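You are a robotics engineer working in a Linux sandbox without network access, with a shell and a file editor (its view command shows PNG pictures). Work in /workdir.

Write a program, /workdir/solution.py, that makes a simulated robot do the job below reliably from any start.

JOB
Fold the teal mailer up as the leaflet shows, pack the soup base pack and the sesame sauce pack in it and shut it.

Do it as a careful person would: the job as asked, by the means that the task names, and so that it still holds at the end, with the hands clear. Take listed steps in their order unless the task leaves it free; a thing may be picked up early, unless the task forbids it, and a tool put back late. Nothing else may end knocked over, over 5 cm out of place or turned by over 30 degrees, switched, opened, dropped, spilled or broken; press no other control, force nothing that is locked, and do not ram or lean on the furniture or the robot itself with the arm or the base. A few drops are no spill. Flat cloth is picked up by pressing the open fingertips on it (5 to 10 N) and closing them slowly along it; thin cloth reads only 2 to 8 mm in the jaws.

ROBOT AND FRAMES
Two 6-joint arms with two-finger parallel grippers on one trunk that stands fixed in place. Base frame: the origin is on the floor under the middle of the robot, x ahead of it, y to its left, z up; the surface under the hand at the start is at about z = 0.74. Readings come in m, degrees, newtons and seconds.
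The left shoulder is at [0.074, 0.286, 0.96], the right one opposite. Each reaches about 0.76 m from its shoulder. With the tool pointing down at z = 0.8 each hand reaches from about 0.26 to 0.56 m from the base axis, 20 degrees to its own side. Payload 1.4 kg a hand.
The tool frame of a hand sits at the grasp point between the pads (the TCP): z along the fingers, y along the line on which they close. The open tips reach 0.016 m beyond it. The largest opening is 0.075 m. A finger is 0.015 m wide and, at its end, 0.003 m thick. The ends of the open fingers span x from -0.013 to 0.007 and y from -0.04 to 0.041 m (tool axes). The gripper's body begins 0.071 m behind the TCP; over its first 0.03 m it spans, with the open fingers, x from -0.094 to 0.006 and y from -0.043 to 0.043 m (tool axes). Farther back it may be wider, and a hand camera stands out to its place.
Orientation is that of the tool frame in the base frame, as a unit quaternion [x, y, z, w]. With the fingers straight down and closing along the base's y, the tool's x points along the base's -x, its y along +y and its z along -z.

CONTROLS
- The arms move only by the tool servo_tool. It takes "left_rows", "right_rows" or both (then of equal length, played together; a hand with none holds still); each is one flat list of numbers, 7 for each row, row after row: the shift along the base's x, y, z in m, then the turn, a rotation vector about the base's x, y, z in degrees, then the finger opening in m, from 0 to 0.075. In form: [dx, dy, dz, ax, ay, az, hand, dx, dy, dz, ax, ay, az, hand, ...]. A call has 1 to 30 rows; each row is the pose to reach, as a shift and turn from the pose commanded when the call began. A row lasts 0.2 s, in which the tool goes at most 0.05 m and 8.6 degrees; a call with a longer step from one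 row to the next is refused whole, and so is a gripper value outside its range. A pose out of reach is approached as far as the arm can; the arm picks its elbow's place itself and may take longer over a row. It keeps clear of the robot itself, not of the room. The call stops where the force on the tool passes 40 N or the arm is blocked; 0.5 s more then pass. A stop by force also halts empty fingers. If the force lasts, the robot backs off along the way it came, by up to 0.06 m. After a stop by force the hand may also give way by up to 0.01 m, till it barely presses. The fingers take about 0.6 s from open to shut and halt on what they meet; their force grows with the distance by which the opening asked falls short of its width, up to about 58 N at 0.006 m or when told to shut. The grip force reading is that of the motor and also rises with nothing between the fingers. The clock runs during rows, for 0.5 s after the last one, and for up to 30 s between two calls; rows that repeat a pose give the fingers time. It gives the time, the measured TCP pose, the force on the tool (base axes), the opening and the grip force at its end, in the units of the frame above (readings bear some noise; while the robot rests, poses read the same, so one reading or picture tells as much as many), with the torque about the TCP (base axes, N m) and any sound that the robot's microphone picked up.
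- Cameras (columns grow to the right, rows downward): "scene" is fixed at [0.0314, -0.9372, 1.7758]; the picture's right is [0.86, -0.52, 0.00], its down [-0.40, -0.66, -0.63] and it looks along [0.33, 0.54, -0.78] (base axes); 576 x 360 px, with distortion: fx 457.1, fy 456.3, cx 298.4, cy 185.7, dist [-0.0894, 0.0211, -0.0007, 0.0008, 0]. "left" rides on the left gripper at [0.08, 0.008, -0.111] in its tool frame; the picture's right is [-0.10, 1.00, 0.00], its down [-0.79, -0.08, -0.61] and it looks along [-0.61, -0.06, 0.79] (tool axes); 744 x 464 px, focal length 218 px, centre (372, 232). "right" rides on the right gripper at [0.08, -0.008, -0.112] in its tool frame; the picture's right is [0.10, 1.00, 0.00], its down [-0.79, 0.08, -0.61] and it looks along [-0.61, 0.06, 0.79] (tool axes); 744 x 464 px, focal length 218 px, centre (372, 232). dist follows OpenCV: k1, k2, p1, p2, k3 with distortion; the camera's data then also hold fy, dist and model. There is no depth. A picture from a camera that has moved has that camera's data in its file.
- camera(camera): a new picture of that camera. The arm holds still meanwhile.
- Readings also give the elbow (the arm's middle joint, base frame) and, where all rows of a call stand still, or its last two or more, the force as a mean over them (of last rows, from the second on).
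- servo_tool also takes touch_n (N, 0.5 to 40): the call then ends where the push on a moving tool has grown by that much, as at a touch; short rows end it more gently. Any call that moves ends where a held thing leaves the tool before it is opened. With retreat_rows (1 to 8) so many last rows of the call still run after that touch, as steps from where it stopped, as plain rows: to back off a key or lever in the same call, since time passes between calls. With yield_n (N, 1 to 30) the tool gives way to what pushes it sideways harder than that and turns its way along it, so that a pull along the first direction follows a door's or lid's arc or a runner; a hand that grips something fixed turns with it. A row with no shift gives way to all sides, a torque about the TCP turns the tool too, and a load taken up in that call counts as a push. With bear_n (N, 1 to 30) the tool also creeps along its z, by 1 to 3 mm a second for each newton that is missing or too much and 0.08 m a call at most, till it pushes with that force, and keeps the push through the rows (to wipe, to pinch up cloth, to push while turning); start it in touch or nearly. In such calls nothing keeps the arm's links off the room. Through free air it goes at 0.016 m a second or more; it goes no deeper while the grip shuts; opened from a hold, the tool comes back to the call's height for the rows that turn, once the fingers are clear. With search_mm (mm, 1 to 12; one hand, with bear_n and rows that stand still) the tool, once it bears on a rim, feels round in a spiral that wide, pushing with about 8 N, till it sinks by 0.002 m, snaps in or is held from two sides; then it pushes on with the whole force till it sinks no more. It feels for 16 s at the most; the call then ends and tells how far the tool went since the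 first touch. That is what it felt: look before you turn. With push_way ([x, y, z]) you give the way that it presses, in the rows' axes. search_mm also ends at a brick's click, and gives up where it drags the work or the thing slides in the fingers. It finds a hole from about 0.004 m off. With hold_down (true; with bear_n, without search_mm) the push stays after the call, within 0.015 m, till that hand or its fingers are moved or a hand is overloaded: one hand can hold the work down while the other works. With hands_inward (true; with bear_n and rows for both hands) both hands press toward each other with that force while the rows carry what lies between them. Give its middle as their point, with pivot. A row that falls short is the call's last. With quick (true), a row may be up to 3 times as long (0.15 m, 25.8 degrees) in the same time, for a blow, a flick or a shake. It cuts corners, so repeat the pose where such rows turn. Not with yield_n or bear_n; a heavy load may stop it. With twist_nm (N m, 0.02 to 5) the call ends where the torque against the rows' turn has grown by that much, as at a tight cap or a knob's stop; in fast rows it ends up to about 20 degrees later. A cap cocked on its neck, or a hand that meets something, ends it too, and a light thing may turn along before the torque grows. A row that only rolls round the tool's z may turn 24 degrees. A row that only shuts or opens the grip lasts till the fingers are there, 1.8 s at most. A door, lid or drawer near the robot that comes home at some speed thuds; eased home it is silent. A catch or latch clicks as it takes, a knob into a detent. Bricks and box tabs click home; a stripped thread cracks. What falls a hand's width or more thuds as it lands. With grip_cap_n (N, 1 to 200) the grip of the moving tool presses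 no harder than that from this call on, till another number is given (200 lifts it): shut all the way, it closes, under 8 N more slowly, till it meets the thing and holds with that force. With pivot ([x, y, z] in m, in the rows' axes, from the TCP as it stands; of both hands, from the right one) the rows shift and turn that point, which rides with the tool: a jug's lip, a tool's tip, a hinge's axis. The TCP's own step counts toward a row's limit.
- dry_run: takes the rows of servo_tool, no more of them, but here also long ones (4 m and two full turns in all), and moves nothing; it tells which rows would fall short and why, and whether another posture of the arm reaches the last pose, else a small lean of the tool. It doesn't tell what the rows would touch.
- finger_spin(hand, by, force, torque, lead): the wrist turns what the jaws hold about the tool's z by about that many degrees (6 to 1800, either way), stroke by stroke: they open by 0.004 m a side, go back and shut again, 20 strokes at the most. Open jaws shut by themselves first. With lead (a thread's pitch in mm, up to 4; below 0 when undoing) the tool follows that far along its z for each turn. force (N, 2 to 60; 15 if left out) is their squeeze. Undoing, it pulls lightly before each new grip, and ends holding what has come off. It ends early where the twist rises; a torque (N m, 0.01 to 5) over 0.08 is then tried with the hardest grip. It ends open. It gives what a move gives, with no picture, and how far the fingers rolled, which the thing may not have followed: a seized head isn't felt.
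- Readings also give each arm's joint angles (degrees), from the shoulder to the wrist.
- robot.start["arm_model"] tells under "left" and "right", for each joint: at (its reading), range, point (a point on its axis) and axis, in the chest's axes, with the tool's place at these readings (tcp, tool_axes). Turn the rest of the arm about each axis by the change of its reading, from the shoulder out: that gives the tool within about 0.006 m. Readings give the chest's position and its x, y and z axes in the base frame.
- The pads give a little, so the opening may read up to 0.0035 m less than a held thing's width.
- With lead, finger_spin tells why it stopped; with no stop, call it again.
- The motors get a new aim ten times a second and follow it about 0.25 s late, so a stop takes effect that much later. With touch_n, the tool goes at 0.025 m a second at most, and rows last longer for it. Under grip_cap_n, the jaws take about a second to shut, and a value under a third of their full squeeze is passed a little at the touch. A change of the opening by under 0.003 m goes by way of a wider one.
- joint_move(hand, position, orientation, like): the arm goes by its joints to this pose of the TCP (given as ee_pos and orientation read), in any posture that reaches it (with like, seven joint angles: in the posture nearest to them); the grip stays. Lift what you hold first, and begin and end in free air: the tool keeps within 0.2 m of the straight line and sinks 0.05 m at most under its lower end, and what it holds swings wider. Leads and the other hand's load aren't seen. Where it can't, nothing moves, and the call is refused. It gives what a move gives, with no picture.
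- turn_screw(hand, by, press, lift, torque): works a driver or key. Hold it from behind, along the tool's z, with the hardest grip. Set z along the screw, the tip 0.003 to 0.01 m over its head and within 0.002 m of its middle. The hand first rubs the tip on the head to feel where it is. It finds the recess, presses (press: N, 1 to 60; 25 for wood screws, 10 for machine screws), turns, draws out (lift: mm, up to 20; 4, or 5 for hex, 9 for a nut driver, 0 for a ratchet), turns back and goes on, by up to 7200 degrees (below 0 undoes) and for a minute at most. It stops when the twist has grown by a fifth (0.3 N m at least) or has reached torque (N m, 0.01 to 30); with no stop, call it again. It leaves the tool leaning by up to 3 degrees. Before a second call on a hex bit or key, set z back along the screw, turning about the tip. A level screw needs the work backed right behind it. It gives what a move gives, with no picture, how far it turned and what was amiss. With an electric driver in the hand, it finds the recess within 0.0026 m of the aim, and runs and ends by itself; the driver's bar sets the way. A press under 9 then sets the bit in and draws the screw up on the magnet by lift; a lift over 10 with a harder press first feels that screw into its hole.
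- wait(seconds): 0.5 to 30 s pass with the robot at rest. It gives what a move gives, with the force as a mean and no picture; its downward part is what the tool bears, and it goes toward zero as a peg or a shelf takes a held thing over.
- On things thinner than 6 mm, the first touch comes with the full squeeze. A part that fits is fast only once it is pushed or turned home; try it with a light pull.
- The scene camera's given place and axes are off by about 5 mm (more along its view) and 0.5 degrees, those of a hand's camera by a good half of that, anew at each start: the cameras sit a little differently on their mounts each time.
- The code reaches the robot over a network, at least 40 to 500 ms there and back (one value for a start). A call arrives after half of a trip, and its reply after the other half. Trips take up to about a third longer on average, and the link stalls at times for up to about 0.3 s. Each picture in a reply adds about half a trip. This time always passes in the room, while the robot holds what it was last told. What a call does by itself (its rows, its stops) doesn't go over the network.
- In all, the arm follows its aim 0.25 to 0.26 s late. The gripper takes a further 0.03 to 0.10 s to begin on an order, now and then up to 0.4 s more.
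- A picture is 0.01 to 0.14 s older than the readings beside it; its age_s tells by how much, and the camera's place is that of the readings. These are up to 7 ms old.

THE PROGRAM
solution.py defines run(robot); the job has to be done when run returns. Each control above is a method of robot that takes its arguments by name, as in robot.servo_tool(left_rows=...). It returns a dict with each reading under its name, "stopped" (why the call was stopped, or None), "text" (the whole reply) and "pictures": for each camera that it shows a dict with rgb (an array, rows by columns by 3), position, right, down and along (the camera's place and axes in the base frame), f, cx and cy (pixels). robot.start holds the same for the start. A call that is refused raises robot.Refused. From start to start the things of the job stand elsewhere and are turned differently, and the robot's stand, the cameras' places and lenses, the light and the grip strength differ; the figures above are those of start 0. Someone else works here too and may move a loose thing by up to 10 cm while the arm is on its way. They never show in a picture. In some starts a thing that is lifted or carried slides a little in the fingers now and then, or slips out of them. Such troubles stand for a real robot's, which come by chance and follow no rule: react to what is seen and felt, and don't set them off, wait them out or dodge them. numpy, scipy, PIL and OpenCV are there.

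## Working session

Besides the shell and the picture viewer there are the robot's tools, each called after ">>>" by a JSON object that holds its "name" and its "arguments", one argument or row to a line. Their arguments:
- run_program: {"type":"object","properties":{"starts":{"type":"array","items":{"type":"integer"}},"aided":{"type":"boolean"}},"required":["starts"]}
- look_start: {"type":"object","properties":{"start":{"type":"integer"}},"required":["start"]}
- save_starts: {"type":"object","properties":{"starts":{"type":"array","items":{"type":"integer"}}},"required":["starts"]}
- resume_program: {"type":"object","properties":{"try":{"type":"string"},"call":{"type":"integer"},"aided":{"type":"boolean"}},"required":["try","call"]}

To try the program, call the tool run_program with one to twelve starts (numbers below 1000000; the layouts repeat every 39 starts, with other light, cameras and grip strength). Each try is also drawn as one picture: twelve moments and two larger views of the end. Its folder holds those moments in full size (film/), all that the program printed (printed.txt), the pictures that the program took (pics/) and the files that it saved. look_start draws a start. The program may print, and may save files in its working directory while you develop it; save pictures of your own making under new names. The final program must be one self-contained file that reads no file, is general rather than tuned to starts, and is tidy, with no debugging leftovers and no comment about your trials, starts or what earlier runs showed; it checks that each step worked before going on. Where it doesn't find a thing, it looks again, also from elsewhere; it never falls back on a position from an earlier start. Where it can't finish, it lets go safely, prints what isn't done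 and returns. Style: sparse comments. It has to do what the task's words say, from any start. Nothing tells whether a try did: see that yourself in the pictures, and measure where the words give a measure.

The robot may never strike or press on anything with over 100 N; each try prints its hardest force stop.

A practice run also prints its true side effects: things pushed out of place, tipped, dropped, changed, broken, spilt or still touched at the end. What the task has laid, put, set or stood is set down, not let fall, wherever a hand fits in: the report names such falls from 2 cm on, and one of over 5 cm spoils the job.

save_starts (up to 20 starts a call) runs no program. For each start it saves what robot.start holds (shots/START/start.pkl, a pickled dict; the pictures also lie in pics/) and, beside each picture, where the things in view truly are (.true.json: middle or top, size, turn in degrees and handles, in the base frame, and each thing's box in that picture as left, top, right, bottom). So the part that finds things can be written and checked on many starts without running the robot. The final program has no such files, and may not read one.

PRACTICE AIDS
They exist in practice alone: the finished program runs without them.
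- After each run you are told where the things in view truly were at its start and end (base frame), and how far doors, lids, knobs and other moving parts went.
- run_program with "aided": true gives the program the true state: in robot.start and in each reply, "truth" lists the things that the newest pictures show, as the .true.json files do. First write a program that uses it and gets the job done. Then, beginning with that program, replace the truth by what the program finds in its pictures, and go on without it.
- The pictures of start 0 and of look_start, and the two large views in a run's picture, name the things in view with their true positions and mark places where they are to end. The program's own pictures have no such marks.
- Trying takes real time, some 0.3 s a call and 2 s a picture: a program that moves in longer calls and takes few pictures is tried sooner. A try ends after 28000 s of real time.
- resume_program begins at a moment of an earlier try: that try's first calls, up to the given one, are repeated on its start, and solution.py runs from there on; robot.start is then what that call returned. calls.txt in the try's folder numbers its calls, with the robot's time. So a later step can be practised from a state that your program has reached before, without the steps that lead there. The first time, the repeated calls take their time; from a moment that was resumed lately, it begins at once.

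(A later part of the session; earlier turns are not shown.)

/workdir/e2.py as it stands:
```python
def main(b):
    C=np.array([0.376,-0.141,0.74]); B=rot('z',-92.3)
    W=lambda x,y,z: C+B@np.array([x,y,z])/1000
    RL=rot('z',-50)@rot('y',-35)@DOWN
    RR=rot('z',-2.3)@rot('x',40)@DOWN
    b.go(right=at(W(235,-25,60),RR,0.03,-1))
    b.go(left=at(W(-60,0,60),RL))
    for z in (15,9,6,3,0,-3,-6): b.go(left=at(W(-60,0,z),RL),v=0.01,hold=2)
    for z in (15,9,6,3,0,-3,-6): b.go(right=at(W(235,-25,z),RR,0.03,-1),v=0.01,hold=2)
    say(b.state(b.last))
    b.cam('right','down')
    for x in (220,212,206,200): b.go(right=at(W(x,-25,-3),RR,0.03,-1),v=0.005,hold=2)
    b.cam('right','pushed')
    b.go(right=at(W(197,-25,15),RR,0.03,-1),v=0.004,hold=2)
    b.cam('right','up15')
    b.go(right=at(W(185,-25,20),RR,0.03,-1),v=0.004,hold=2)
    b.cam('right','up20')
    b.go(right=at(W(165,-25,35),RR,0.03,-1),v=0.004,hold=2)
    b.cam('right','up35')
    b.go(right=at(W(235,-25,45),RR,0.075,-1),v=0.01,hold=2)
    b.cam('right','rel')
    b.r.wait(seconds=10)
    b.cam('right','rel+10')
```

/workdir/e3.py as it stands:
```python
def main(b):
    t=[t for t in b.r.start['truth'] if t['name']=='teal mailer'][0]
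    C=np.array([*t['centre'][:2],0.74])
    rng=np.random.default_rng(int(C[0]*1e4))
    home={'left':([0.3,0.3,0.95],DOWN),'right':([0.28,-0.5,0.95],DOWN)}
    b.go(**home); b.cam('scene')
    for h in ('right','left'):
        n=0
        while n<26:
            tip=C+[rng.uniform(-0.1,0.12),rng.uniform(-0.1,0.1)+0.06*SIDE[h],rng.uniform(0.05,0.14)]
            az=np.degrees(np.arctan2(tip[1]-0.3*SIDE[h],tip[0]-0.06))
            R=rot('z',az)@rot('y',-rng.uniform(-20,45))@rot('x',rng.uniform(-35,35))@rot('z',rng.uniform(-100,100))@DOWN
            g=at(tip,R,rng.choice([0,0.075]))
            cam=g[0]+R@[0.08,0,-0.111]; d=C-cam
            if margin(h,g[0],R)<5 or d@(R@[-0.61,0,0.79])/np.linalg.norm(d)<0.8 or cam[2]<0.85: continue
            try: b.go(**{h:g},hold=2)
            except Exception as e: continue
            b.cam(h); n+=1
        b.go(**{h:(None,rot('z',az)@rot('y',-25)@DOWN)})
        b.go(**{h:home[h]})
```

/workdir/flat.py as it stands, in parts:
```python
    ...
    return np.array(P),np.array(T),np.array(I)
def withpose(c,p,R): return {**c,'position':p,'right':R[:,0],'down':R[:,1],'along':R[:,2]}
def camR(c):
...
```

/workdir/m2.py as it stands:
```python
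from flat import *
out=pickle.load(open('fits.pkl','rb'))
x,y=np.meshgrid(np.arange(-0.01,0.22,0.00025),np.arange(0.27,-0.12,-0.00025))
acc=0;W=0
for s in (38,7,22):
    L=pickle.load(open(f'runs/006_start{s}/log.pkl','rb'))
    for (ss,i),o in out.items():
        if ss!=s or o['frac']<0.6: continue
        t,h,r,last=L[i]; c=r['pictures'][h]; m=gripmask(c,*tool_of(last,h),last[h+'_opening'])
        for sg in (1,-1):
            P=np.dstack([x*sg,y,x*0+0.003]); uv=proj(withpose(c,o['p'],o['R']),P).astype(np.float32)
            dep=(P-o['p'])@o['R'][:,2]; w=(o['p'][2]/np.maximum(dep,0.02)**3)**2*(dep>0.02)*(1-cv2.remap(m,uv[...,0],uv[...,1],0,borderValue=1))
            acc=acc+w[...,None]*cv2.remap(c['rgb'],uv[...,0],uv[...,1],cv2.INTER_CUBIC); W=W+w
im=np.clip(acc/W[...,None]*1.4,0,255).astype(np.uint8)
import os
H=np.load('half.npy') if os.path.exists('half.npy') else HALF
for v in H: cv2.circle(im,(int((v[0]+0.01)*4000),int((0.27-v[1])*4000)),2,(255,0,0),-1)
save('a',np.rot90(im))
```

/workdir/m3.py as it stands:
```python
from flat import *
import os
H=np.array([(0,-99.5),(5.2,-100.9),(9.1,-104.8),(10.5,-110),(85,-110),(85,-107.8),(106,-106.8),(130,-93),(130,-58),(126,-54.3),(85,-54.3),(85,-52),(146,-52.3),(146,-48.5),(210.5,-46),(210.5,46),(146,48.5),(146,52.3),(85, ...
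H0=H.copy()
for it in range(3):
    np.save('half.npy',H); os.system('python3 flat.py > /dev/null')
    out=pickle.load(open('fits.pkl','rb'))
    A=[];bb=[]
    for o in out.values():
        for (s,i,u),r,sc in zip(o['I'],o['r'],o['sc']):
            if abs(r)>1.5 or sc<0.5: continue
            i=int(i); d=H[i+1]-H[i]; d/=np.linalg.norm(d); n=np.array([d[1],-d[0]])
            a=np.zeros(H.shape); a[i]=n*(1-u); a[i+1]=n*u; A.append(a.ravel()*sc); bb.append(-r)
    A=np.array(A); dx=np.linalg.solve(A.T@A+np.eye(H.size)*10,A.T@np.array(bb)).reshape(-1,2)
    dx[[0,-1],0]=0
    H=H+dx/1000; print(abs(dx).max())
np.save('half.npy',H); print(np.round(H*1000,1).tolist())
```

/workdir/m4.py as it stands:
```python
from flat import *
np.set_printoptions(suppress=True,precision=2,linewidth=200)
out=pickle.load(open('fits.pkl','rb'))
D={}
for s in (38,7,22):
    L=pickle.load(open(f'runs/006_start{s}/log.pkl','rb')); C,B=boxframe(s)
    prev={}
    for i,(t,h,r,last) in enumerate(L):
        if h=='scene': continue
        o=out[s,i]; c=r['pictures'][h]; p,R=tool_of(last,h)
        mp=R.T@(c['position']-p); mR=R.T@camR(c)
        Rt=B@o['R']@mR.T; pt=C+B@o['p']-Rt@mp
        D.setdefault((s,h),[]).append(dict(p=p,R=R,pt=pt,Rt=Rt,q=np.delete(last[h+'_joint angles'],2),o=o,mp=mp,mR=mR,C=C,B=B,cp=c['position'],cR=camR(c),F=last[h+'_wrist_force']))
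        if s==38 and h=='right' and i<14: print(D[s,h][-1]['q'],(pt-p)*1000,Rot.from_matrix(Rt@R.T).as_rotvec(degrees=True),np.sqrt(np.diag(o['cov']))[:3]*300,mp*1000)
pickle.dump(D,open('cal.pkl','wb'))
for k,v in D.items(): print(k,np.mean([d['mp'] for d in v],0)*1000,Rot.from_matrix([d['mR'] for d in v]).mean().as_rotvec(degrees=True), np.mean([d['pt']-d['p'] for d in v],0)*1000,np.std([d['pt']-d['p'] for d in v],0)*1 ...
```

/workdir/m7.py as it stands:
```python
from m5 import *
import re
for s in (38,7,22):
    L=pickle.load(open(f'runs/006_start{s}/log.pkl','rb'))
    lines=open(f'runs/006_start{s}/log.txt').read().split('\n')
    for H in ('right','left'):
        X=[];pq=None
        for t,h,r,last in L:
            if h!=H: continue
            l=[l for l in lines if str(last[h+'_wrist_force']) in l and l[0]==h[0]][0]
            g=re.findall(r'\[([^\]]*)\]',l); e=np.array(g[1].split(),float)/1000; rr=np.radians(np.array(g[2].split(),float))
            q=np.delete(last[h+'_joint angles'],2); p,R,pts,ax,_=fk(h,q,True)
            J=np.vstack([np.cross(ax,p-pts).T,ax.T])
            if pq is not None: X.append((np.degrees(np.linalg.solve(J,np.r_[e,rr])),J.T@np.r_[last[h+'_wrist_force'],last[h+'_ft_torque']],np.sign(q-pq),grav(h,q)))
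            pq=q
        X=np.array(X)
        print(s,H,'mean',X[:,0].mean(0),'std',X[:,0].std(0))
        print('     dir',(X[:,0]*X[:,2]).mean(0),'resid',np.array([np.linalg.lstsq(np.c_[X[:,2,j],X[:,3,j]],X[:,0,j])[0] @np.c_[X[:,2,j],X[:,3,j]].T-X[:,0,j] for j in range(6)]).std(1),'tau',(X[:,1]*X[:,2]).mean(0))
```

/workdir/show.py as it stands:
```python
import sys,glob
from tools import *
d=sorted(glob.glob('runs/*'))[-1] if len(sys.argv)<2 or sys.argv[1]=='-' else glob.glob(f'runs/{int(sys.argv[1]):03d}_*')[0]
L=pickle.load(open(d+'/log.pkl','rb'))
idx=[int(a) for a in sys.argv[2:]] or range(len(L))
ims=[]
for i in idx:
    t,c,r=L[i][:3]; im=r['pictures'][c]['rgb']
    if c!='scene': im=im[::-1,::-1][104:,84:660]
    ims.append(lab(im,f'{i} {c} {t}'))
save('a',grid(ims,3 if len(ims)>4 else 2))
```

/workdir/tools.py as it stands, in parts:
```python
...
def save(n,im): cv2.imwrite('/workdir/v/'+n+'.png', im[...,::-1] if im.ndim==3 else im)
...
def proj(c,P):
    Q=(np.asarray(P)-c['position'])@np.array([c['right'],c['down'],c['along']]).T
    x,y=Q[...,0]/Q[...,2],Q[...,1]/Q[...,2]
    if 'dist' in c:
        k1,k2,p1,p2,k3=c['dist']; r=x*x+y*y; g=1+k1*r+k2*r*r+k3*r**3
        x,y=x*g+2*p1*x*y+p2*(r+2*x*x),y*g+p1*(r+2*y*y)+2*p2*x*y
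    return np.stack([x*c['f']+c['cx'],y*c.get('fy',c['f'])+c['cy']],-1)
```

```bash
cd /workdir; mkdir -p src old; mv e1.py e2.py e3.py m1.py m2.py m3.py m4.py m7.py geo.py old/; cat > src/a_arm.py <<'E'
"""Folds a roll-end mailer with two arms, packs two packs in it and shuts it.

Lengths are in mm and angles in degrees. The world frame is the base frame lowered to the table top.
The box frame sits under the middle of the box's floor: x to its right side, y toward its lid, z up.
"""
from collections import namedtuple

import cv2
import numpy as np
from scipy.spatial.transform import Rotation

TABLE = np.array([0.0, 0.0, 740.0])
SIDE = {"left": 1, "right": -1}
DOWN = np.diag([-1.0, 1.0, -1.0])
WIDE = 75.0
TIP = np.array([1.5, 0.0, 16.0])
NO_FORCE = np.zeros(3)

# A pose of the tool, its opening, and the force that the fingertips are to put on what they touch.
Pose = namedtuple("Pose", "p R opening force", defaults=(0.0, NO_FORCE))


class Failed(Exception):
    """A step could not be done."""


def vec(*values):
    return np.array(values, float)


def unit(v):
    v = np.asarray(v, float)
    return v / (np.linalg.norm(v, axis=-1, keepdims=True) + 1e-12)


def sin(deg):
    return np.sin(np.radians(deg))


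def cos(deg):
    return np.cos(np.radians(deg))


def heading(v):
    return float(np.degrees(np.arctan2(v[1], v[0])))


def wrap(deg, period=360.0):
    return (deg + period / 2) % period - period / 2


def rot(axis, deg):
    i, j = {"x": (1, 2), "y": (2, 0), "z": (0, 1)}[axis]
    R = np.eye(3)
    R[i, i] = R[j, j] = cos(deg)
    R[j, i] = sin(deg)
    R[i, j] = -R[j, i]
    return R


def turn(rotvec):
    return cv2.Rodrigues(np.radians(np.asarray(rotvec, float)))[0]


def rotvec(R):
    return Rotation.from_matrix(R).as_rotvec(degrees=True)


def blend(a, b, t):
    return Pose(a.p + t * (b.p - a.p), turn(t * rotvec(b.R @ a.R.T)) @ a.R,
                a.opening + t * (b.opening - a.opening), a.force + t * (b.force - a.force))


class Arm:
    """Kinematics of one arm, and the errors between its readings and its true pose."""

    LIMITS = vec((-148, 173), (-88, 118), (22, 175), (-88, 88), (2, 178), (-118, 118))
    UPPER, FORE, BEND, DROP = 264.0, np.hypot(245, 60), heading((245, 60)), 74.0
    HAND = vec(44, 0, 166.3)
    STIFFNESS = vec(80, 80, 80, 10, 10, 10)
    MASSES = ((1, 1.47, (0, 0, 130)), (2, 0.98, (-54, 0, 122)), (3, 0.47, (6, 0, -57)),
              (4, 0.4, (0, 0, 0)), (5, 0.6, (-10, 0, -70)))
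    SAG = vec(0.04, 0.04, 0.16, 0.35, 0.85, 0.85)
    # Spread of the errors: joint zeros, sag, the arm's seat (shift, tilt), the camera's seat (shift, turn).
    SPREAD = np.r_[2, 2, 2, 4, 2, 3, 0.04, 0.08, 0.2, 0.2, 1, 1, 1, 0.5, 0.7, 2, 2, 2, 0.2, 0.2, 0.2]

    def __init__(self, name):
        self.name, self.side = name, SIDE[name]
        self.seat = vec(60, 300 * self.side, 220)
        self.errors = np.zeros(len(self.SPREAD))
        self.mount = vec(80, 7.85 * self.side, -111.6), np.eye(3)

    def chain(self, q):
        s = self.side
        links = ((2, -s, 0, self.seat), (1, 1, 0, (20, 0, 0)), (1, 1, 0, (0, 0, self.UPPER)),
                 (1, 1, 180, (-60, 0, 245)), (0, s, 90, (0, 0, -self.DROP)), (2, s, 0, (0, 0, 0)))
        p, R, points, axes, frames = np.zeros(3), np.eye(3), [], [], []
        for angle, (axis, sign, zero, offset) in zip(q, links):
            p = p + R @ offset
            R = R @ rot("xyz"[axis], sign * (angle - zero))
            points.append(p)
            axes.append(sign * R[:, axis])
            frames.append(R)
        R = R @ DOWN
        return p + R @ self.HAND, R, np.array(points), np.array(axes), frames

    def solve(self, p, R):
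        """Joint angles at which the tool reads as this pose; the arm is stretched out if it is too far."""
        wrist = p - R @ self.HAND - self.seat
        swing = heading(wrist)
        M = rot("z", -swing) @ R @ DOWN
        pitch, roll = heading((M[2, 2], M[0, 2])), heading((M[1, 1], M[1, 0]))
        lean = -np.degrees(np.arcsin(np.clip(M[1, 2], -1, 1)))
        r = np.hypot(*wrist[:2]) - 20 + self.DROP * sin(pitch)
        z = wrist[2] + self.DROP * cos(pitch)
        c = np.clip((r * r + z * z - self.UPPER ** 2 - self.FORE ** 2) / (2 * self.UPPER * self.FORE), -1, 1)
        fold = np.degrees(np.arccos(c))
        shoulder = heading((z, r)) - heading((self.UPPER + self.FORE * c, self.FORE * sin(fold)))
        elbow = fold + self.BEND
        return vec(-self.side * swing, shoulder, elbow, 180 + pitch - shoulder - elbow,
                   90 + self.side * lean, self.side * roll)

    def slack(self, q):
        return min((q - self.LIMITS[:, 0]).min(), (self.LIMITS[:, 1] - q).min())

    def torques(self, q, force):
        p, R, points, axes, _ = self.chain(q)
        return np.cross(axes, p + R @ TIP - points) @ force / 1000

    def weight(self, q):
        _, _, points, axes, frames = self.chain(q)
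        torques = np.zeros(6)
        for k, mass, centre in self.MASSES:
            arm = (points[k] + frames[k] @ centre - points)[:k + 1]
            torques[:k + 1] -= 0.00981 * mass * (axes[:k + 1, 0] * arm[:, 1] - axes[:k + 1, 1] * arm[:, 0])
        return torques

    def tool(self, q, force=NO_FORCE, errors=None):
        """True pose of the tool at these joint readings."""
        e = self.errors if errors is None else errors
        load = self.weight(q) - (self.torques(q, force) if force.any() else 0)
        p, R = self.chain(q + e[:6] + (self.SAG + np.r_[0, e[6:10], 0]) * load)[:2]
        tilt = turn((e[13], e[14], 0))
        return self.seat + e[10:13] + tilt @ (p - self.seat), tilt @ R

    def camera(self, q, force=NO_FORCE, errors=None):
        e = self.errors if errors is None else errors
        p, R = self.tool(q, force, e)
        return p + R @ (self.mount[0] + e[15:18]), R @ turn(e[18:21]) @ self.mount[1]

    def joints(self, pose):
        """Joint readings at which the tool truly has this pose."""
        p, R = pose.p, pose.R
        for _ in range(3):
            q = self.solve(p, R)
            (read_p, read_R), (true_p, true_R) = self.chain(q)[:2], self.tool(q, pose.force)
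            p, R = pose.p + read_p - true_p, pose.R @ true_R.T @ read_R
        return self.solve(p, R)

    def aim(self, pose):
        """Joint command that brings the soft arm to this pose while it pushes with the pose's force."""
        q = self.joints(pose)
        return q + np.degrees(self.torques(q, pose.force) / self.STIFFNESS)
E
cat > src/c_motion.py <<'E'


class Hands:
    """Moves both hands through true world poses."""

    def __init__(self, robot):
        self.robot, self.reply, self.sounds = robot, robot.start, []
        self.arms = {name: Arm(name) for name in SIDE}
        self.sent, self.goal, self.trim = {}, {}, {}
        for name in SIDE:
            self.forget(name, min(WIDE, self.opening(name)))

    def read(self, name):
        return (1000 * np.array(self.reply[name + "_ee_pos"]) - TABLE,
                Rotation.from_quat(self.reply[name + "_orientation"]).as_matrix())

    def angles(self, name):
        return np.delete(np.array(self.reply[name + "_joint angles"], float), 2)

    def opening(self, name):
        return 1000 * self.reply[name + "_opening"]

    def pose(self, name):
        force = self.goal[name].force
        return Pose(*self.arms[name].tool(self.angles(name), force), self.opening(name), force)

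    def forget(self, name, opening):
        """Takes the pose that the hand has as the commanded one."""
        self.sent[name] = self.read(name)
        self.goal[name] = Pose(*self.arms[name].tool(self.angles(name)), opening)
        self.trim[name] = np.zeros(3)

    def plan(self, paths, step, spin):
        """Splits the hands' paths, waypoint by waypoint, into an equal number of short steps."""
        plans = {name: [self.goal[name]] for name in paths}
        for k in range(max(map(len, paths.values()))):
            legs = {name: (plans[name][-1], path[min(k, len(path) - 1)]) for name, path in paths.items()}
            count = int(np.ceil(max(max(np.linalg.norm(b.p - a.p) / step, np.linalg.norm(rotvec(b.R @ a.R.T)) / spin,
                                        np.linalg.norm(b.force - a.force) / 2, 1) for a, b in legs.values())))
            for name, (a, b) in legs.items():
                plans[name] += [blend(a, b, (i + 1) / count) for i in range(count)]
        return {name: plan[1:] for name, plan in plans.items()}

    def move(self, left=None, right=None, step=30.0, spin=7.0, rest=0, **options):
        """Plays a pose or a list of poses for each hand. Returns False if the robot stopped early."""
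        paths = {name: [path] if isinstance(path, Pose) else path
                 for name, path in (("left", left), ("right", right)) if path is not None}
        rows = {}
        for name, plan in self.plan(paths, step, spin).items():
            arm, rows[name] = self.arms[name], []
            for pose in plan + plan[-1:] * rest:
                q = arm.aim(pose._replace(p=pose.p + self.trim[name]))
                if arm.slack(q) < 0:
                    raise Failed(f"the {name} hand cannot reach {np.round(pose.p)} {np.round(q)}")
                rows[name].append((*arm.chain(q)[:2], pose))
        while any(rows.values()):
            batch = {name: todo[:30] for name, todo in rows.items()}
            rows = {name: todo[30:] for name, todo in rows.items()}
            if not self.send(batch, options):
                return False
        return True

    def send(self, batch, options):
        flat = {}
        for name, rows in batch.items():
            p0, R0 = self.sent[name]
            flat[name + "_rows"] = [float(x) for p, R, pose in rows for x in
                                    (*(p - p0) / 1000, *rotvec(R @ R0.T), np.clip(pose.opening, 0, WIDE) / 1000)]
        self.reply = self.robot.servo_tool(**flat, **options)
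        stopped = bool(self.reply["stopped"]) or "out of reach" in self.reply["text"]
        for name, rows in batch.items():
            self.sent[name], self.goal[name] = rows[-1][:2], rows[-1][2]
            if stopped:
                self.forget(name, self.goal[name].opening)
        return not stopped

    def miss(self, name):
        pose, goal = self.pose(name), self.goal[name]
        return pose.p + pose.R @ TIP - goal.p - goal.R @ TIP

    def settle(self, *names, within=1.0, tries=3):
        """Works off what the joints' friction leaves of a move through free air."""
        for _ in range(tries):
            off = [name for name in names if np.linalg.norm(self.miss(name)) > within]
            if not off:
                break
            for name in off:
                self.trim[name] = np.clip(self.trim[name] - 0.9 * self.miss(name), -6, 6)
            self.move(**{name: self.goal[name] for name in off})
E
cat > mkcal.py <<'E'
import pickle
exec(open('src/a_arm.py').read())
from scipy.optimize import least_squares
np.set_printoptions(suppress=True,precision=2,linewidth=200)
D=pickle.load(open('cal.pkl','rb')); out={}
for s in (38,7,22):
    A={h:Arm(h) for h in SIDE}
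    for h in A: A[h].mount=(A[h].mount[0],Rotation.from_matrix([d['mR'] for d in D[s,h]]).mean().as_matrix())
    d0=D[s,'left'][0]; b0=np.r_[d0['C'][:2]*1000,heading(d0['B'][:,0])]
    def res(x,raw=False):
        o=[]; b=b0+x[42:]; B=rot('z',b[2])
        for k,h in enumerate(SIDE):
            for d in D[s,h]:
                if np.sqrt(np.trace(d['o']['cov'][:3,:3]))*300>0.6: continue
                p,R=A[h].camera(d['q'],errors=x[21*k:21*k+21])
                o.append(np.r_[p-[*b[:2],0]-B@d['o']['p']*1000,4*rotvec(R@(B@d['o']['R']).T)])
        return np.array(o) if raw else np.r_[np.ravel(o)/0.6,x[:42]/np.tile(Arm.SPREAD,2),x[42:]/0.4]
    x=least_squares(res,np.zeros(45)).x
    print(s,x[:21],'\n  ',x[21:42],x[42:],res(x,True).std(0))
    out[s]=dict(left=(x[:21],A['left'].mount),right=(x[21:42],A['right'].mount),box=b0+x[42:])
pickle.dump(out,open('devcal.pkl','wb'))
E
python3 mkcal.py
```

```text
38 [-1.45  0.26 -0.51  1.74 -1.64  3.59 -0.02  0.02 -0.11 -0.02  1.98 -3.   -0.41  0.42 -0.62  1.69  0.81 -2.86 -0.17 -0.1  -0.03] 
   [ 0.83 -0.63  0.65 -3.82  0.13  1.6   0.01 -0.06  0.1   0.03 -6.33 -2.15  1.57 -0.29 -0.59 -0.79 -1.74  2.36 -0.03 -0.01  0.05] [0.7  0.82 0.62] [0.75 0.86 0.47 0.51 0.45 0.52]
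7 [ 1.17  0.24 -0.8  -2.39  1.48  0.65 -0.    0.01 -0.23  0.01 -3.28  1.49  0.95  0.19 -0.71  2.62 -1.46  0.    0.03 -0.26  0.03] 
   [-0.68  0.4  -0.3   0.14 -0.24  0.3  -0.02 -0.    0.12  0.08  1.2   2.37 -1.02 -0.03 -0.85 -1.31  1.66 -1.01 -0.04  0.09 -0.03] [ 0.33 -0.62 -1.1 ] [0.62 0.89 0.48 0.47 0.54 0.5 ]
22 [-1.16  1.38 -1.46  3.65  0.92  2.01 -0.04  0.05  0.2  -0.11  4.35 -5.42 -0.79  0.34 -1.08  0.32  1.01 -0.52  0.05 -0.09 -0.03] 
   [ 1.53 -0.88 -0.08 -2.59  1.31 -1.58  0.03 -0.07  0.05  0.06 -5.08 -1.63 -0.85  0.06 -0.21 -0.11  1.23  1.55 -0.05 -0.09 -0.03] [0.12 1.13 1.13] [0.88 0.96 0.54 0.45 0.42 0.54]
```

```bash
cd /workdir; cat > m3.py <<'E'
from flat import *
import os
H=np.load('half.npy'); H[25]=[0.0773,0.112]; H[24]=[0.085,0.108]
c=dict(f=217.6,cx=372.,cy=232.)
for it in range(3):
    np.save('half.npy',H); os.system('python3 flat.py > /dev/null')
    out=pickle.load(open('fits.pkl','rb'))
    A=[];bb=[]
    for o in out.values():
        ok=(abs(o['r'])<1.0)&(o['sc']>0.3)
        I=o['I'][ok]; i=I[:,1].astype(int); u=I[:,2:]; P=np.c_[(H[i]*(1-u)+H[i+1]*u)*np.c_[I[:,0],I[:,0]*0+1],0.003+0*u]
        f=lambda x:((proj(withpose({**c,'f':217.6+x[6],'cx':372+x[7],'cy':232+x[8]},o['p']+x[:3],Rot.from_rotvec(x[3:6]).as_matrix()@o['R']),P)-o['tgt'][ok])*o['nrm'][ok]).sum(1)
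        r=f(np.zeros(9)); J=np.array([f(e*1e-6)-r for e in np.eye(9)]).T*1e6
        d=H[i+1]-H[i]; d/=np.linalg.norm(d,axis=1)[:,None]; n=np.c_[d[:,1],-d[:,0]]*o['sc'][ok][:,None]
        a=np.zeros((len(i),)+H.shape); a[np.arange(len(i)),i]=n*(1-u); a[np.arange(len(i)),i+1]=n*u; a=np.c_[a.reshape(len(i),-1),J[:,6:],np.ones(len(i))]
        Q=np.linalg.qr(J[:,:6])[0]; A.append(a-Q@(Q.T@a)); bb.append(-(r-Q@(Q.T@r)))
    A=np.vstack(A); bb=np.concatenate(bb); x=np.linalg.solve(A.T@A+np.eye(A.shape[1])*10,A.T@bb); dx=x[:-4].reshape(-1,2)
    dx[[0,-1],0]=0; dx[[24,25]]=0
    H=H+dx/1000; print(abs(dx).max(),x[-4:],bb.std(),(A@x-bb).std())
np.save('half.npy',H); print(np.round(H*1000,1).tolist())
E
python3 m3.py
```

```text
0.6561460256214375 [ 0.72893942 -0.3422281  -0.41979763 -0.3764368 ] 0.33307129271580554 0.2951280780917665
0.19817783817088472 [ 0.91755584 -0.38622177 -0.34348786 -0.38757063] 0.3298456164201557 0.28595030596442955
0.16267852187205178 [ 0.89119397 -0.37405275 -0.32839621 -0.36641284] 0.3362199498783533 0.28376787299824513
[[0.0, -98.9], [5.4, -100.2], [9.1, -104.7], [10.4, -109.6], [85.0, -109.6], [85.0, -107.7], [106.6, -106.1], [131.6, -91.7], [131.5, -56.8], [126.8, -54.4], [85.3, -54.2], [85.3, -51.6], [147.4, -52.9], [147.4, -48.9], [209.7, -45.7], [209.6, 46.2], [147.3, 49.2], [147.2, 53.4], [85.5, 51.7], [85.5, 54.7], [126.4, 55.2], [131.5, 57.2], [131.6, 92.3], [106.6, 106.7], [85.0, 108.0], [77.3, 112.0], [88.8, 114.6], [99.3, 120.6], [110.8, 131.7], [126.1, 153.2], [126.2, 185.2], [77.9, 202.2], [77.3, 209.2], [72.5, 209.2], [72.3, 241.1], [68.0, 251.9], [60.1, 259.0], [51.1, 261.5], [0.0, 261.4]]
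```

```bash
cd /workdir; sed -i "s/def withpose(c,p,R): return {\*\*c,/def withpose(c,p,R): return {**c,'cx':371.5,'cy':231.5,/" flat.py; python3 m3.py; python3 flat.py >/dev/null; PYTHONPATH=. python3 old/m4.py > /dev/null; sed -i 's/0.2, 0.2, 1, 1, 1, 0.5, 0.7,/0.2, 0.2, 6, 6, 5, 0.5, 0.7,/' src/a_arm.py; python3 mkcal.py; python3 m6.py | tail -8
```

```text
0.11129681934240356 [ 0.83571163  0.          0.         -0.36422408] 0.33336748218017653 0.2837496179041495
0.11303559674874451 [ 0.84701782  0.          0.         -0.36794914] 0.3328215296038883 0.28384172936232505
0.15708642913112622 [ 0.85120795  0.          0.         -0.36664713] 0.33257795941900536 0.28271189973554123
[[0.0, -99.0], [5.5, -100.2], [9.1, -104.7], [10.4, -109.7], [85.0, -109.6], [85.0, -107.7], [106.7, -106.1], [131.6, -91.7], [131.6, -56.8], [126.8, -54.4], [85.3, -54.2], [85.3, -51.6], [147.4, -52.9], [147.4, -48.9], [209.8, -45.7], [209.7, 46.2], [147.3, 49.2], [147.2, 53.3], [85.5, 51.7], [85.5, 54.7], [126.4, 55.2], [131.5, 57.2], [131.6, 92.3], [106.6, 106.7], [85.0, 108.0], [77.3, 112.0], [88.9, 114.6], [99.3, 120.6], [110.8, 131.7], [126.1, 153.1], [126.3, 185.2], [78.0, 202.2], [77.2, 209.2], [72.5, 209.1], [72.3, 240.7], [68.1, 252.0], [59.9, 259.2], [51.0, 261.5], [0.0, 261.5]]
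38 [-0.99 -0.27 -0.16  1.85 -1.66  3.61  0.   -0.01 -0.11 -0.01  5.54 -2.05 -2.04  0.43 -0.63  1.67  0.72 -3.2  -0.19 -0.09 -0.03] 
   [ 0.41 -0.28  0.36 -3.9   0.11  1.62 -0.   -0.03  0.06  0.01 -9.05 -0.85  2.65 -0.3  -0.61 -0.75 -1.73  2.9  -0.02 -0.01  0.05] [0.02 0.01 0.17] [0.69 0.87 0.47 0.49 0.45 0.52]
7 [  0.43   0.78  -1.03  -2.55   1.46   0.61  -0.02   0.03  -0.24   0.03 -10.    -1.34   2.94   0.2   -0.71   2.66  -1.5    0.47   0.04  -0.26   0.03] 
   [-0.02  0.22 -0.23  0.22 -0.24  0.28 -0.01 -0.01  0.13  0.08  2.9  -0.56 -1.67 -0.03 -0.84 -1.29  1.62 -1.23 -0.05  0.08 -0.03] [ 0.03  0.01 -0.42] [0.63 0.86 0.48 0.44 0.53 0.5 ]
22 [-0.43  0.45 -0.91  3.85  0.93  1.98 -0.    0.01  0.22 -0.1  10.98 -3.77 -3.66  0.33 -1.08  0.31  1.17 -0.97  0.07 -0.09 -0.03] 
   [ 0.76 -0.72 -0.3  -2.48  1.3  -1.58  0.02 -0.07  0.07  0.04 -8.1   1.39 -0.98  0.06 -0.22 -0.05  1.23  1.78 -0.05 -0.09 -0.03] [-0.01  0.01  0.37] [0.82 0.97 0.51 0.45 0.4  0.55]
['flex', 'tilt', 'dir'] [0.66 0.55 0.62 0.5  0.65 0.6 ]
['flex', 'tilt', 'dir', 'scale'] [0.58 0.56 0.59 0.48 0.6  0.54]
['flex', 'tilt', 'dir', 'sign'] [0.67 0.55 0.62 0.5  0.65 0.6 ]
['flex', 'tilt', 'dir', 'tanh'] [0.66 0.55 0.62 0.51 0.66 0.6 ]
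['flex', 'tilt', 'dir', 'sin1'] [0.58 0.56 0.58 0.47 0.6  0.53]
['flex', 'tilt', 'dir', 'sin2'] [0.58 0.55 0.61 0.47 0.6  0.55]
['flex', 'tilt', 'dir', 'links'] [0.58 0.56 0.58 0.46 0.57 0.53]
['flex', 'tilt', 'dir', 'force'] [0.62 0.56 0.59 0.5  0.66 0.59]Traceback (most recent call last):
  File "/workdir/old/m4.py", line 1, in <module>
    from flat import *
  File "/workdir/flat.py", line 1, in <module>
    from tools import *
  File "/workdir/tools.py", line 1, in <module>
    import pickle, json, numpy as np, cv2
ModuleNotFoundError: No module named 'cv2'
```

```bash
cd /workdir; cp old/m4.py .; python3 m4.py > /dev/null; python3 mkcal.py; python3 m6.py | tail -8
```

```text
38 [-0.97 -0.4  -0.25  1.8  -1.67  3.59  0.    0.02 -0.04  0.1   6.12 -1.06 -1.66  0.42 -0.48  1.66  0.19 -2.02 -0.19 -0.01 -0.02] 
   [ 0.39 -0.59  0.29 -3.64  0.17  1.51  0.02 -0.05  0.21 -0.03 -8.81 -1.17  1.79 -0.18 -0.46 -0.66 -1.99  3.32  0.02  0.09  0.05] [0.01 0.01 0.21] [0.65 0.68 0.36 0.33 0.46 0.5 ]
7 [ 0.46  0.68 -1.   -2.54  1.42  0.6  -0.02  0.04 -0.18  0.14 -9.82 -0.88  1.99  0.13 -0.82  2.45 -1.59  1.14  0.12 -0.14  0.04] 
   [-0.05 -0.14 -0.26  0.38 -0.22  0.23  0.   -0.    0.16  0.08  3.85 -0.25 -2.12 -0.01 -0.68 -0.77  1.25 -0.75 -0.01  0.06 -0.02] [ 0.03  0.   -0.4 ] [0.63 0.79 0.47 0.35 0.4  0.48]
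22 [-0.38  0.36 -0.76  3.78  0.95  1.97 -0.01  0.01  0.19 -0.02 11.89 -3.34 -3.85  0.29 -0.94  0.26  0.9  -1.04  0.1   0.03 -0.03] 
   [ 0.78 -0.43 -0.43 -2.55  1.27 -1.57  0.01 -0.06  0.14  0.11 -8.11  0.6  -0.05  0.17 -0.24  0.37  1.18  2.54  0.06 -0.08 -0.03] [-0.02  0.01  0.39] [0.73 0.85 0.36 0.46 0.38 0.47]
['flex', 'tilt', 'dir'] [0.5  0.48 0.51 0.43 0.54 0.59]
['flex', 'tilt', 'dir', 'scale'] [0.42 0.47 0.48 0.41 0.53 0.52]
['flex', 'tilt', 'dir', 'sign'] [0.5  0.47 0.49 0.44 0.53 0.58]
['flex', 'tilt', 'dir', 'tanh'] [0.49 0.47 0.49 0.44 0.54 0.59]
['flex', 'tilt', 'dir', 'sin1'] [0.41 0.46 0.46 0.41 0.49 0.51]
['flex', 'tilt', 'dir', 'sin2'] [0.4  0.46 0.48 0.42 0.49 0.51]
['flex', 'tilt', 'dir', 'links'] [0.43 0.45 0.46 0.38 0.52 0.5 ]
['flex', 'tilt', 'dir', 'force'] [0.5  0.48 0.48 0.44 0.52 0.58]
```

```bash
cd /workdir; cat > dev.py <<'E'


import base64, pickle, traceback, zlib
np.set_printoptions(suppress=True, precision=1, linewidth=200)
LOG, CALLS = [], []
def say(*a): print(*a, file=open('log.txt', 'a'))
def brief(r):
    out = []
    for t in r.get('truth') or []:
        n = ''.join(w[0] for w in t['name'].split()[2:])
        if 'now' in t and abs(t['now']) > 0.6: out.append(f"{n}={t['now']:.0f}")
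        if t['name'] == 'teal mailer': out.append(f" box={[int(round(1000*x)) for x in t['centre']]},{t['yaw']:.0f},{t['tilt']}".replace(', ', ','))
    return ' '.join(sorted(out))
class Spy:
    def __init__(s, robot): s.r = robot; s.start = robot.start; s.Refused = robot.Refused; s.last = robot.start; s.n = STATE.get('n', 0)
    def __getattr__(s, name):
        def call(**kw):
            r = getattr(s.r, name)(**kw); s.n += 1
            if name == 'camera': LOG.append(['', kw['camera'], r, s.last, s.n])
            elif name != 'dry_run':
                s.last = r
                extra = [l for l in r['text'].split('\n') if not l.startswith(('time', 'left_', 'right_', 'chest', 'left joints', 'right joints'))]
                if extra: say('  !!', s.n, extra)
            return r
        return call
class Dev(Hands):
    def send(s, batch, options):
        ok = Hands.send(s, batch, options)
        CALLS.append((s.robot.n, dict(s.sent), {k: tuple(v) for k, v in s.goal.items()}, {k: v for k, v in s.reply.items() if k not in ('text', 'pictures')}))
        return ok
    def tell(s, tag, *names):
        out = []
        for h in names:
            P = s.pose(h); out.append(f"{h[0]}: tip {s.local(P.p + P.R @ TIP)} miss {s.B.T @ s.miss(h)} F {s.B.T @ np.array(s.reply[h + '_wrist_force'])} o {P.opening:.0f}")
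        say(s.robot.n, tag, *out, '|', brief(s.reply))
    def snap(s, c, tag=''):
        r = s.robot.camera(camera=c); LOG[-1][0] = tag; say('##', len(LOG) - 1, 'call', s.robot.n, tag, brief(r))
    def place(s, box): s.C = vec(*box[:2], 0); s.B = rot('z', box[2])
    def local(s, p): return s.B.T @ (p - s.C)
    def at(s, tip, R, o=0.0, f=0, force=NO_FORCE):
        R = s.B @ R
        return Pose(s.C + s.B @ vec(*tip) - R @ (TIP + vec(0, f * (o / 2 + 1.5), 0)), R, o, s.B @ vec(*force))
def facing(along, camera):
    z = unit(along); y = unit(np.cross(z, camera)); return np.array([np.cross(y, z), y, z]).T
def run(robot):
    robot = Spy(robot)
    try:
        if 'left_ee_pos' not in robot.start: robot.start = robot.wait(seconds=0.5)
        b = Dev(robot)
        for h in SIDE: b.arms[h].errors, b.arms[h].mount = STATE[h]; b.forget(h, min(WIDE, b.opening(h)))
        b.place(STATE['box'])
        if 'sent' in STATE: b.sent = STATE['sent']; b.goal = {k: Pose(*v) for k, v in STATE['goal'].items()}
        main(b)
    except Exception: say(traceback.format_exc()[-600:])
    finally: pickle.dump(LOG, open('log.pkl', 'wb')); pickle.dump(CALLS, open('calls.pkl', 'wb'))
E
cat > mk.py <<'E'
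import sys,pickle,base64,glob
exp,s=sys.argv[1],int(sys.argv[2])
st=pickle.load(open('devcal.pkl','rb'))[s]
if len(sys.argv)>3:
    n=int(sys.argv[4]); C=[c for c in pickle.load(open(glob.glob(f'runs/{int(sys.argv[3]):03d}_*')[0]+'/calls.pkl','rb')) if c[0]<=n][-1]
    st.update(n=n,sent=C[1],goal=C[2])
src=''.join(open(f).read() for f in ('src/a_arm.py','src/c_motion.py','dev.py',exp))
open('solution.py','w').write(src+f"\nSTATE = pickle.loads(base64.b64decode({base64.b64encode(pickle.dumps(st))!r}))\n")
E
cat > e4.py <<'E'
def main(b):
    at=b.at
    RL=facing((0.45,0.35,-0.82),(-1,-0.8,0))
    RR=facing((-sin(40),0,-cos(40)),(0,-1,0))
    b.move(right=at((225,-25,50),RR,30,-1))
    b.move(left=[at((-40,0,60),RL),at((-40,0,8),RL)],right=at((220,-25,7),RR,30,-1)); b.settle('left','right'); b.tell('hover','left','right')
    for f in (1,4,8):
        b.move(left=at((-40,0,5),RL,force=(0,0,-f)),rest=2); b.tell('press','left')
    b.move(right=at((218,-25,1),RR,30,-1,(0,0,-1.5)),rest=2); b.tell('down','right')
    b.snap('right','down')
    b.move(right=at((211,-25,1),RR,30,-1,(-2,0,-1.5)),step=3,rest=2); b.tell('slide','right')
    b.move(right=at((211,-25,1),RR,30,-1,(-5,0,-1.5)),step=3,rest=2); b.tell('push','right')
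    b.snap('right','pushed')
    b.move(right=[at((211,-25,1),RR,30,-1,(-3,0,0)),at((210,-25,12),RR,30,-1,(-2,0,0.3))],step=3,rest=2); b.tell('up','right')
    b.snap('right','up')
    b.move(right=at((185,-25,10),RR,30,-1),step=4,rest=2); b.tell('under','right')
    b.snap('right','under')
    b.move(right=at((175,-25,30),RR,75,-1),step=4,rest=2); b.tell('under','right')
    b.snap('right','lift')
    b.move(right=at((235,-25,30),RR,75,-1),step=10,rest=2); b.tell('out','right')
    b.snap('right','rel')
    b.robot.wait(seconds=10)
    b.snap('right','rel+10')
E
python3 mk.py e4.py 38
cat > ll <<'E'
#!/bin/sh
cd /workdir; cat $(ls -d runs/* | tail -1)/log.txt | sed 's/  */ /g; s/\[ /[/g'; [ $# -gt 0 ] && python3 show.py - "$@"; true
E
chmod +x ll
```

```text
(no output)
```

>>> {"name": "run_program", "arguments": {
  "starts": [38],
  "aided": true
}}

```text
start 38: the program ran to its end; ended at 40 s after 23 calls; force stops 0; side effects: kit box is still touched; picture: runs/007_start38/film.png
truly, at the start (base frame, m): teal mailer middle [0.376, -0.141, 0.741], turned -92.0 degrees; soup base pack middle [0.367, 0.159, 0.748], turned 19.0 degrees; teal mailer inside top [0.38, -0.141, 0.743], turned -92.0 degrees; sesame sauce pack middle [0.517, 0.159, 0.748], turned 48.0 degrees; teal mailer right front ear middle [0.292, -0.245, 0.741], turned to -0.0 degrees (shut 90.0, open 0.0); teal mailer right outer wall middle [0.371, -0.259, 0.741], turned to -0.0 degrees (shut 90.0, open 0.0); teal mailer front wall middle [0.295, -0.137, 0.741], turned to 0.0 degrees (shut 90.0, open 0.0); teal mailer right wall top middle [0.37, -0.291, 0.741], turned to -0.0 degrees (shut 90.0, open 0.0); teal mailer right inner wall middle [0.368, -0.323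, 0.741], turned to -0.0 degrees (shut 90.0, open 0.0); teal mailer right back ear middle [0.451, -0.251, 0.741], turned to 0.0 degrees (shut 90.0, open 0.0); teal mailer back wall middle [0.457, -0.144, 0.741], turned to -0.0 degrees (shut 90.0, open 0.0); teal mailer left front ear middle [0.301, -0.03, 0.741], turned to -0.0 degrees (shut 90.0, open 0.0); teal mailer left outer wall middle [0.381, -0.023, 0.741], turned to -0.0 degrees (shut 90.0, open 0.0); teal mailer right lid wing middle [0.532, -0.246, 0.741], turned to 0.0 degrees (shut 90.0, open 0.0); teal mailer left back ear middle [0.46, -0.036, 0.741], turned to 0.0 degrees (shut 90.0, open 0.0); teal mailer lid middle [0.536, -0.147, 0.741], turned to -0.0 degrees (shut 90.0, open 0.0)
truly, at the end (base frame, m): teal mailer middle [0.376, -0.14, 0.741], turned -92.0 degrees; soup base pack middle [0.367, 0.159, 0.748], turned 19.0 degrees; teal mailer inside top [0.38, -0.141, 0.743], turned -92.0 degrees; sesame sauce pack middle [0.517, 0.159, 0.748], turned 48.0 degrees; teal mailer left outer wall middle [0.381, -0.022, 0.741], turned to 0.0 degrees (shut 90.0, open 0.0); teal mailer right inner wall middle [0.368, -0.323, 0.742], turned to -0.0 degrees (shut 90.0, open 0.0); teal mailer front wall middle [0.295, -0.137, 0.742], turned to 0.0 degrees (shut 90.0, open 0.0); teal mailer right wall top middle [0.369, -0.291, 0.742], turned to -0.0 degrees (shut 90.0, open 0.0); teal mailer left front ear middle [0.301, -0.03, 0.742], turned to 0.0 degrees (shut 90.0, open 0.0); teal mailer back wall middle [0.457, -0.144, 0.741], turned to 0.0 degrees (shut 90.0, open 0.0); teal mailer left wall top middle [0.382, 0.01, 0.742], turned to -0.0 degrees (shut 90.0, open 0.0); teal mailer left back ear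 middle [0.46, -0.036, 0.742], turned to 0.0 degrees (shut 90.0, open 0.0); teal mailer right outer wall middle [0.371, -0.258, 0.742], turned to 0.0 degrees (shut 90.0, open 0.0); teal mailer left inner wall middle [0.383, 0.042, 0.742], turned to -0.0 degrees (shut 90.0, open 0.0); teal mailer right front ear middle [0.292, -0.244, 0.742], turned to -0.0 degrees (shut 90.0, open 0.0); teal mailer right back ear middle [0.451, -0.251, 0.742], turned to 0.0 degrees (shut 90.0, open 0.0)
truly, parts that move: teal mailer right front ear turns from 90 (shut) to 0 (open) degrees: -0 at the start, -0 to -0 on the way, -0 at the end; teal mailer right outer wall turns from 90 (shut) to 0 (open) degrees: -0 at the start, -0 to -0 on the way, 0 at the end; teal mailer front wall turns from 90 (shut) to 0 (open) degrees: 0 at the start, 0 to 0 on the way, 0 at the end; teal mailer right wall top turns from 90 (shut) to 0 (open) degrees: -0 at the start, -0 to -0 on the way, -0 at the end; teal mailer right inner wall turns from 90 (shut) to 0 (open) degrees: -0 at the start, -0 to -0 on the way, -0 at the end; teal mailer right back ear turns from 90 (shut) to 0 (open) degrees: 0 at the start, 0 to 0 on the way, 0 at the end; teal mailer back wall turns from 90 (shut) to 0 (open) degrees: -0 at the start, -0 to -0 on the way, 0 at the end; teal mailer left front ear turns from 90 (shut) to 0 (open) degrees: -0 at the start, -0 to -0 on the way, 0 at the end
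```

```bash
cd /workdir; ./ll 0 1 2 3 4 5
```

```text
5 hover l: tip [-38.8 -0.8 7.8] miss [1.2 -0.8 -0.2] F [-1. -0. 1.8] o 0 r: tip [207.3 -24.9 17.4] miss [-0.1 0.1 -0.2] F [-1. -2.1 1. ] o 30 | box=[376,-141,741],-92,0
6 press l: tip [-39.8 0.4 6. ] miss [0.2 0.4 1. ] F [-0.1 -0.4 2. ] o 0 | box=[376,-141,741],-92,0
7 press l: tip [-39.1 0.9 7. ] miss [0.9 0.9 2. ] F [1.4 0.1 4.1] o 0 | box=[376,-141,741],-92,0
8 press l: tip [-37. 1.1 7.9] miss [3. 1.1 2.9] F [0.9 0.5 8.6] o 0 | box=[376,-141,741],-92,0
9 down r: tip [207.9 -22.3 12.4] miss [2.5 2.7 0.8] F [0.9 1.6 2.1] o 30 | box=[376,-141,741],-92,0
## 0 call 10 down box=[376,-141,741],-92,0
11 slide r: tip [197.7 -23.5 12.4] miss [-0.7 1.5 0.8] F [2.5 1. 1.4] o 30 | box=[376,-140,741],-92,0
12 push r: tip [198.6 -23.3 11.8] miss [0.3 1.7 0.2] F [4.6 -0.7 1.6] o 30 | box=[376,-140,741],-92,0
## 1 call 13 pushed box=[376,-140,741],-92,0
14 up r: tip [190. -29.3 24.7] miss [-7.4 -4.3 2.1] F [0.5 0.4 0. ] o 30 | box=[376,-140,741],-92,0
## 2 call 15 up box=[376,-140,741],-92,0
16 under r: tip [170.3 -25.1 21. ] miss [-2.1 -0.1 0.4] F [1.3 1. -1. ] o 30 | box=[376,-140,741],-92,0
## 3 call 17 under box=[376,-140,741],-92,0
18 under r: tip [143.5 -25.9 53.4] miss [-1.6 -0.9 -1.7] F [0.9 0.7 -1.5] o 75 | box=[376,-140,741],-92,0
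## 4 call 19 lift box=[376,-140,741],-92,0
20 out r: tip [203.3 -24. 55.2] miss [-1.8 1. 0.1] F [-1.2 -1.2 0.5] o 75 | box=[376,-140,741],-92,0
## 5 call 21 rel box=[376,-140,741],-92,0
## 6 call 23 rel+10 box=[376,-140,741],-92,0
```

View /workdir/v/a.png

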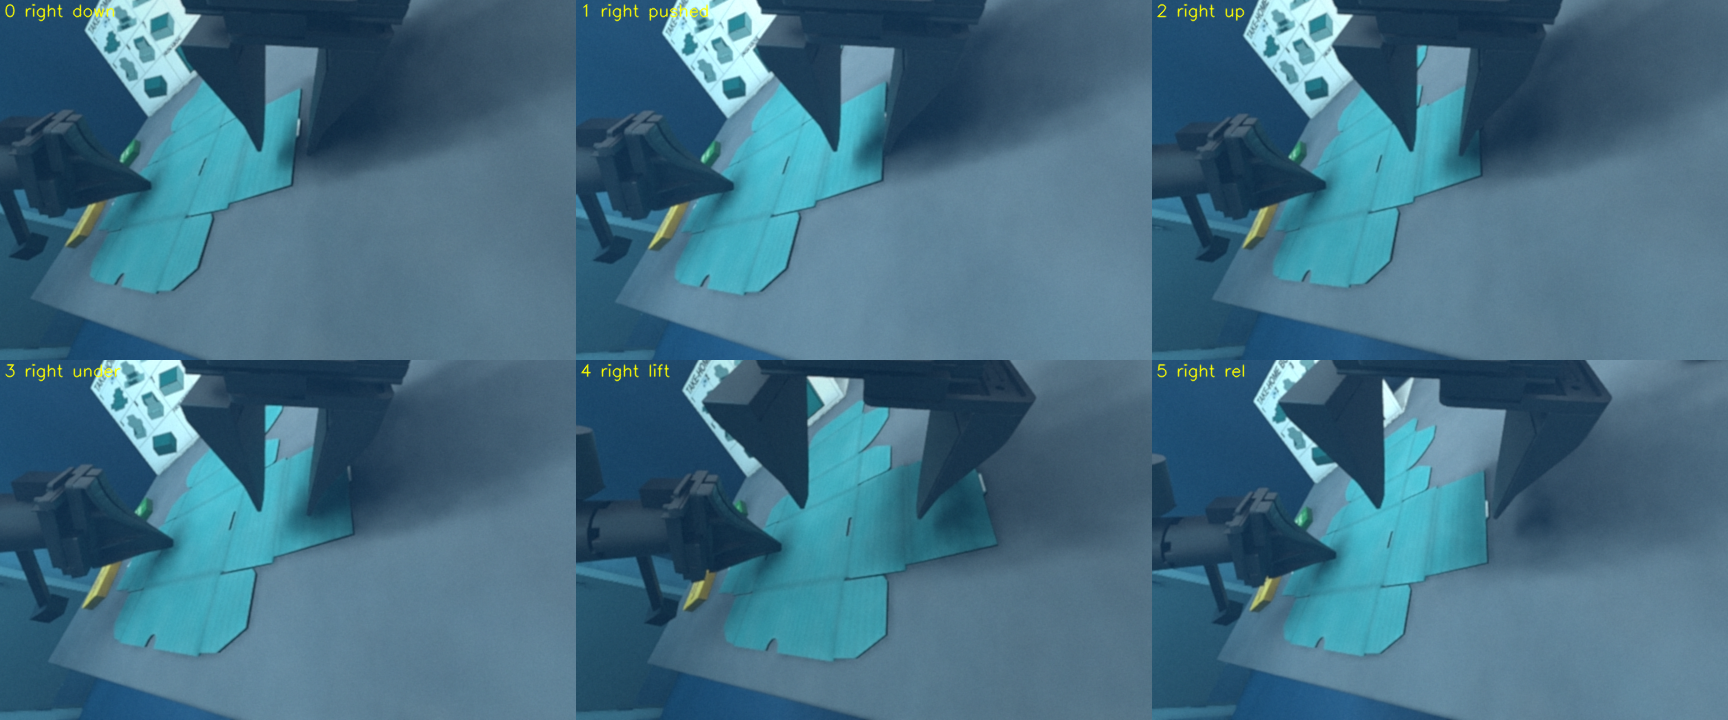

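```bash
cd /workdir; cat > e4.py <<'E'
def main(b):
    at=b.at
    RL=facing((0.45,0.35,-0.82),(-1,-0.8,0))
    b.move(right=at((225,-25,50),facing((0,0,-1),(0,-1,0)),30,-1))
    b.move(left=[at((-40,0,60),RL),at((-40,0,8),RL),at((-40,0,5),RL,force=(0,0,-10))])
    for k,(t,o) in enumerate(((8,75),(20,40),(55,20),(68,20))):
        RR=facing((-sin(t),0,-cos(t)),(0,-1,0))
        A=lambda x,z,*f: at((x,-25,z),RR,o,-1,f or NO_FORCE)
        b.move(right=[A(225,40),A(220,7)]); b.settle('right')
        if k==0: b.snap('right')
        b.move(right=[A(217,1,0,0,-1.5),A(211,1,-2,0,-2),A(211,1,-6,0,-2)],step=3,rest=2); b.tell(f'push {t}','right')
        for z in (1,3,6,12):
            b.move(right=A(211,z,-5,0,0),step=2,rest=1); b.tell(f'up {z}','right')
        b.snap('right',f'{t}')
        b.move(right=A(235,20)); b.tell('out','right')
E
python3 mk.py e4.py 38; python3 -c "
import pickle
for c in pickle.load(open('runs/007_start38/calls.pkl','rb'))[4:9]: print(c[3]['left_ee_pos'],c[3]['left_orientation'])"
```

```text
[0.3711, -0.1064, 0.7711] [0.451, 0.832, -0.135, 0.295]
[0.3718, -0.1046, 0.7687] [0.45, 0.834, -0.133, 0.291]
[0.3713, -0.1043, 0.7681] [0.451, 0.834, -0.135, 0.289]
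[0.3701, -0.1042, 0.7667] [0.452, 0.833, -0.135, 0.287]
[0.3701, -0.1042, 0.7667] [0.452, 0.833, -0.135, 0.287]
```

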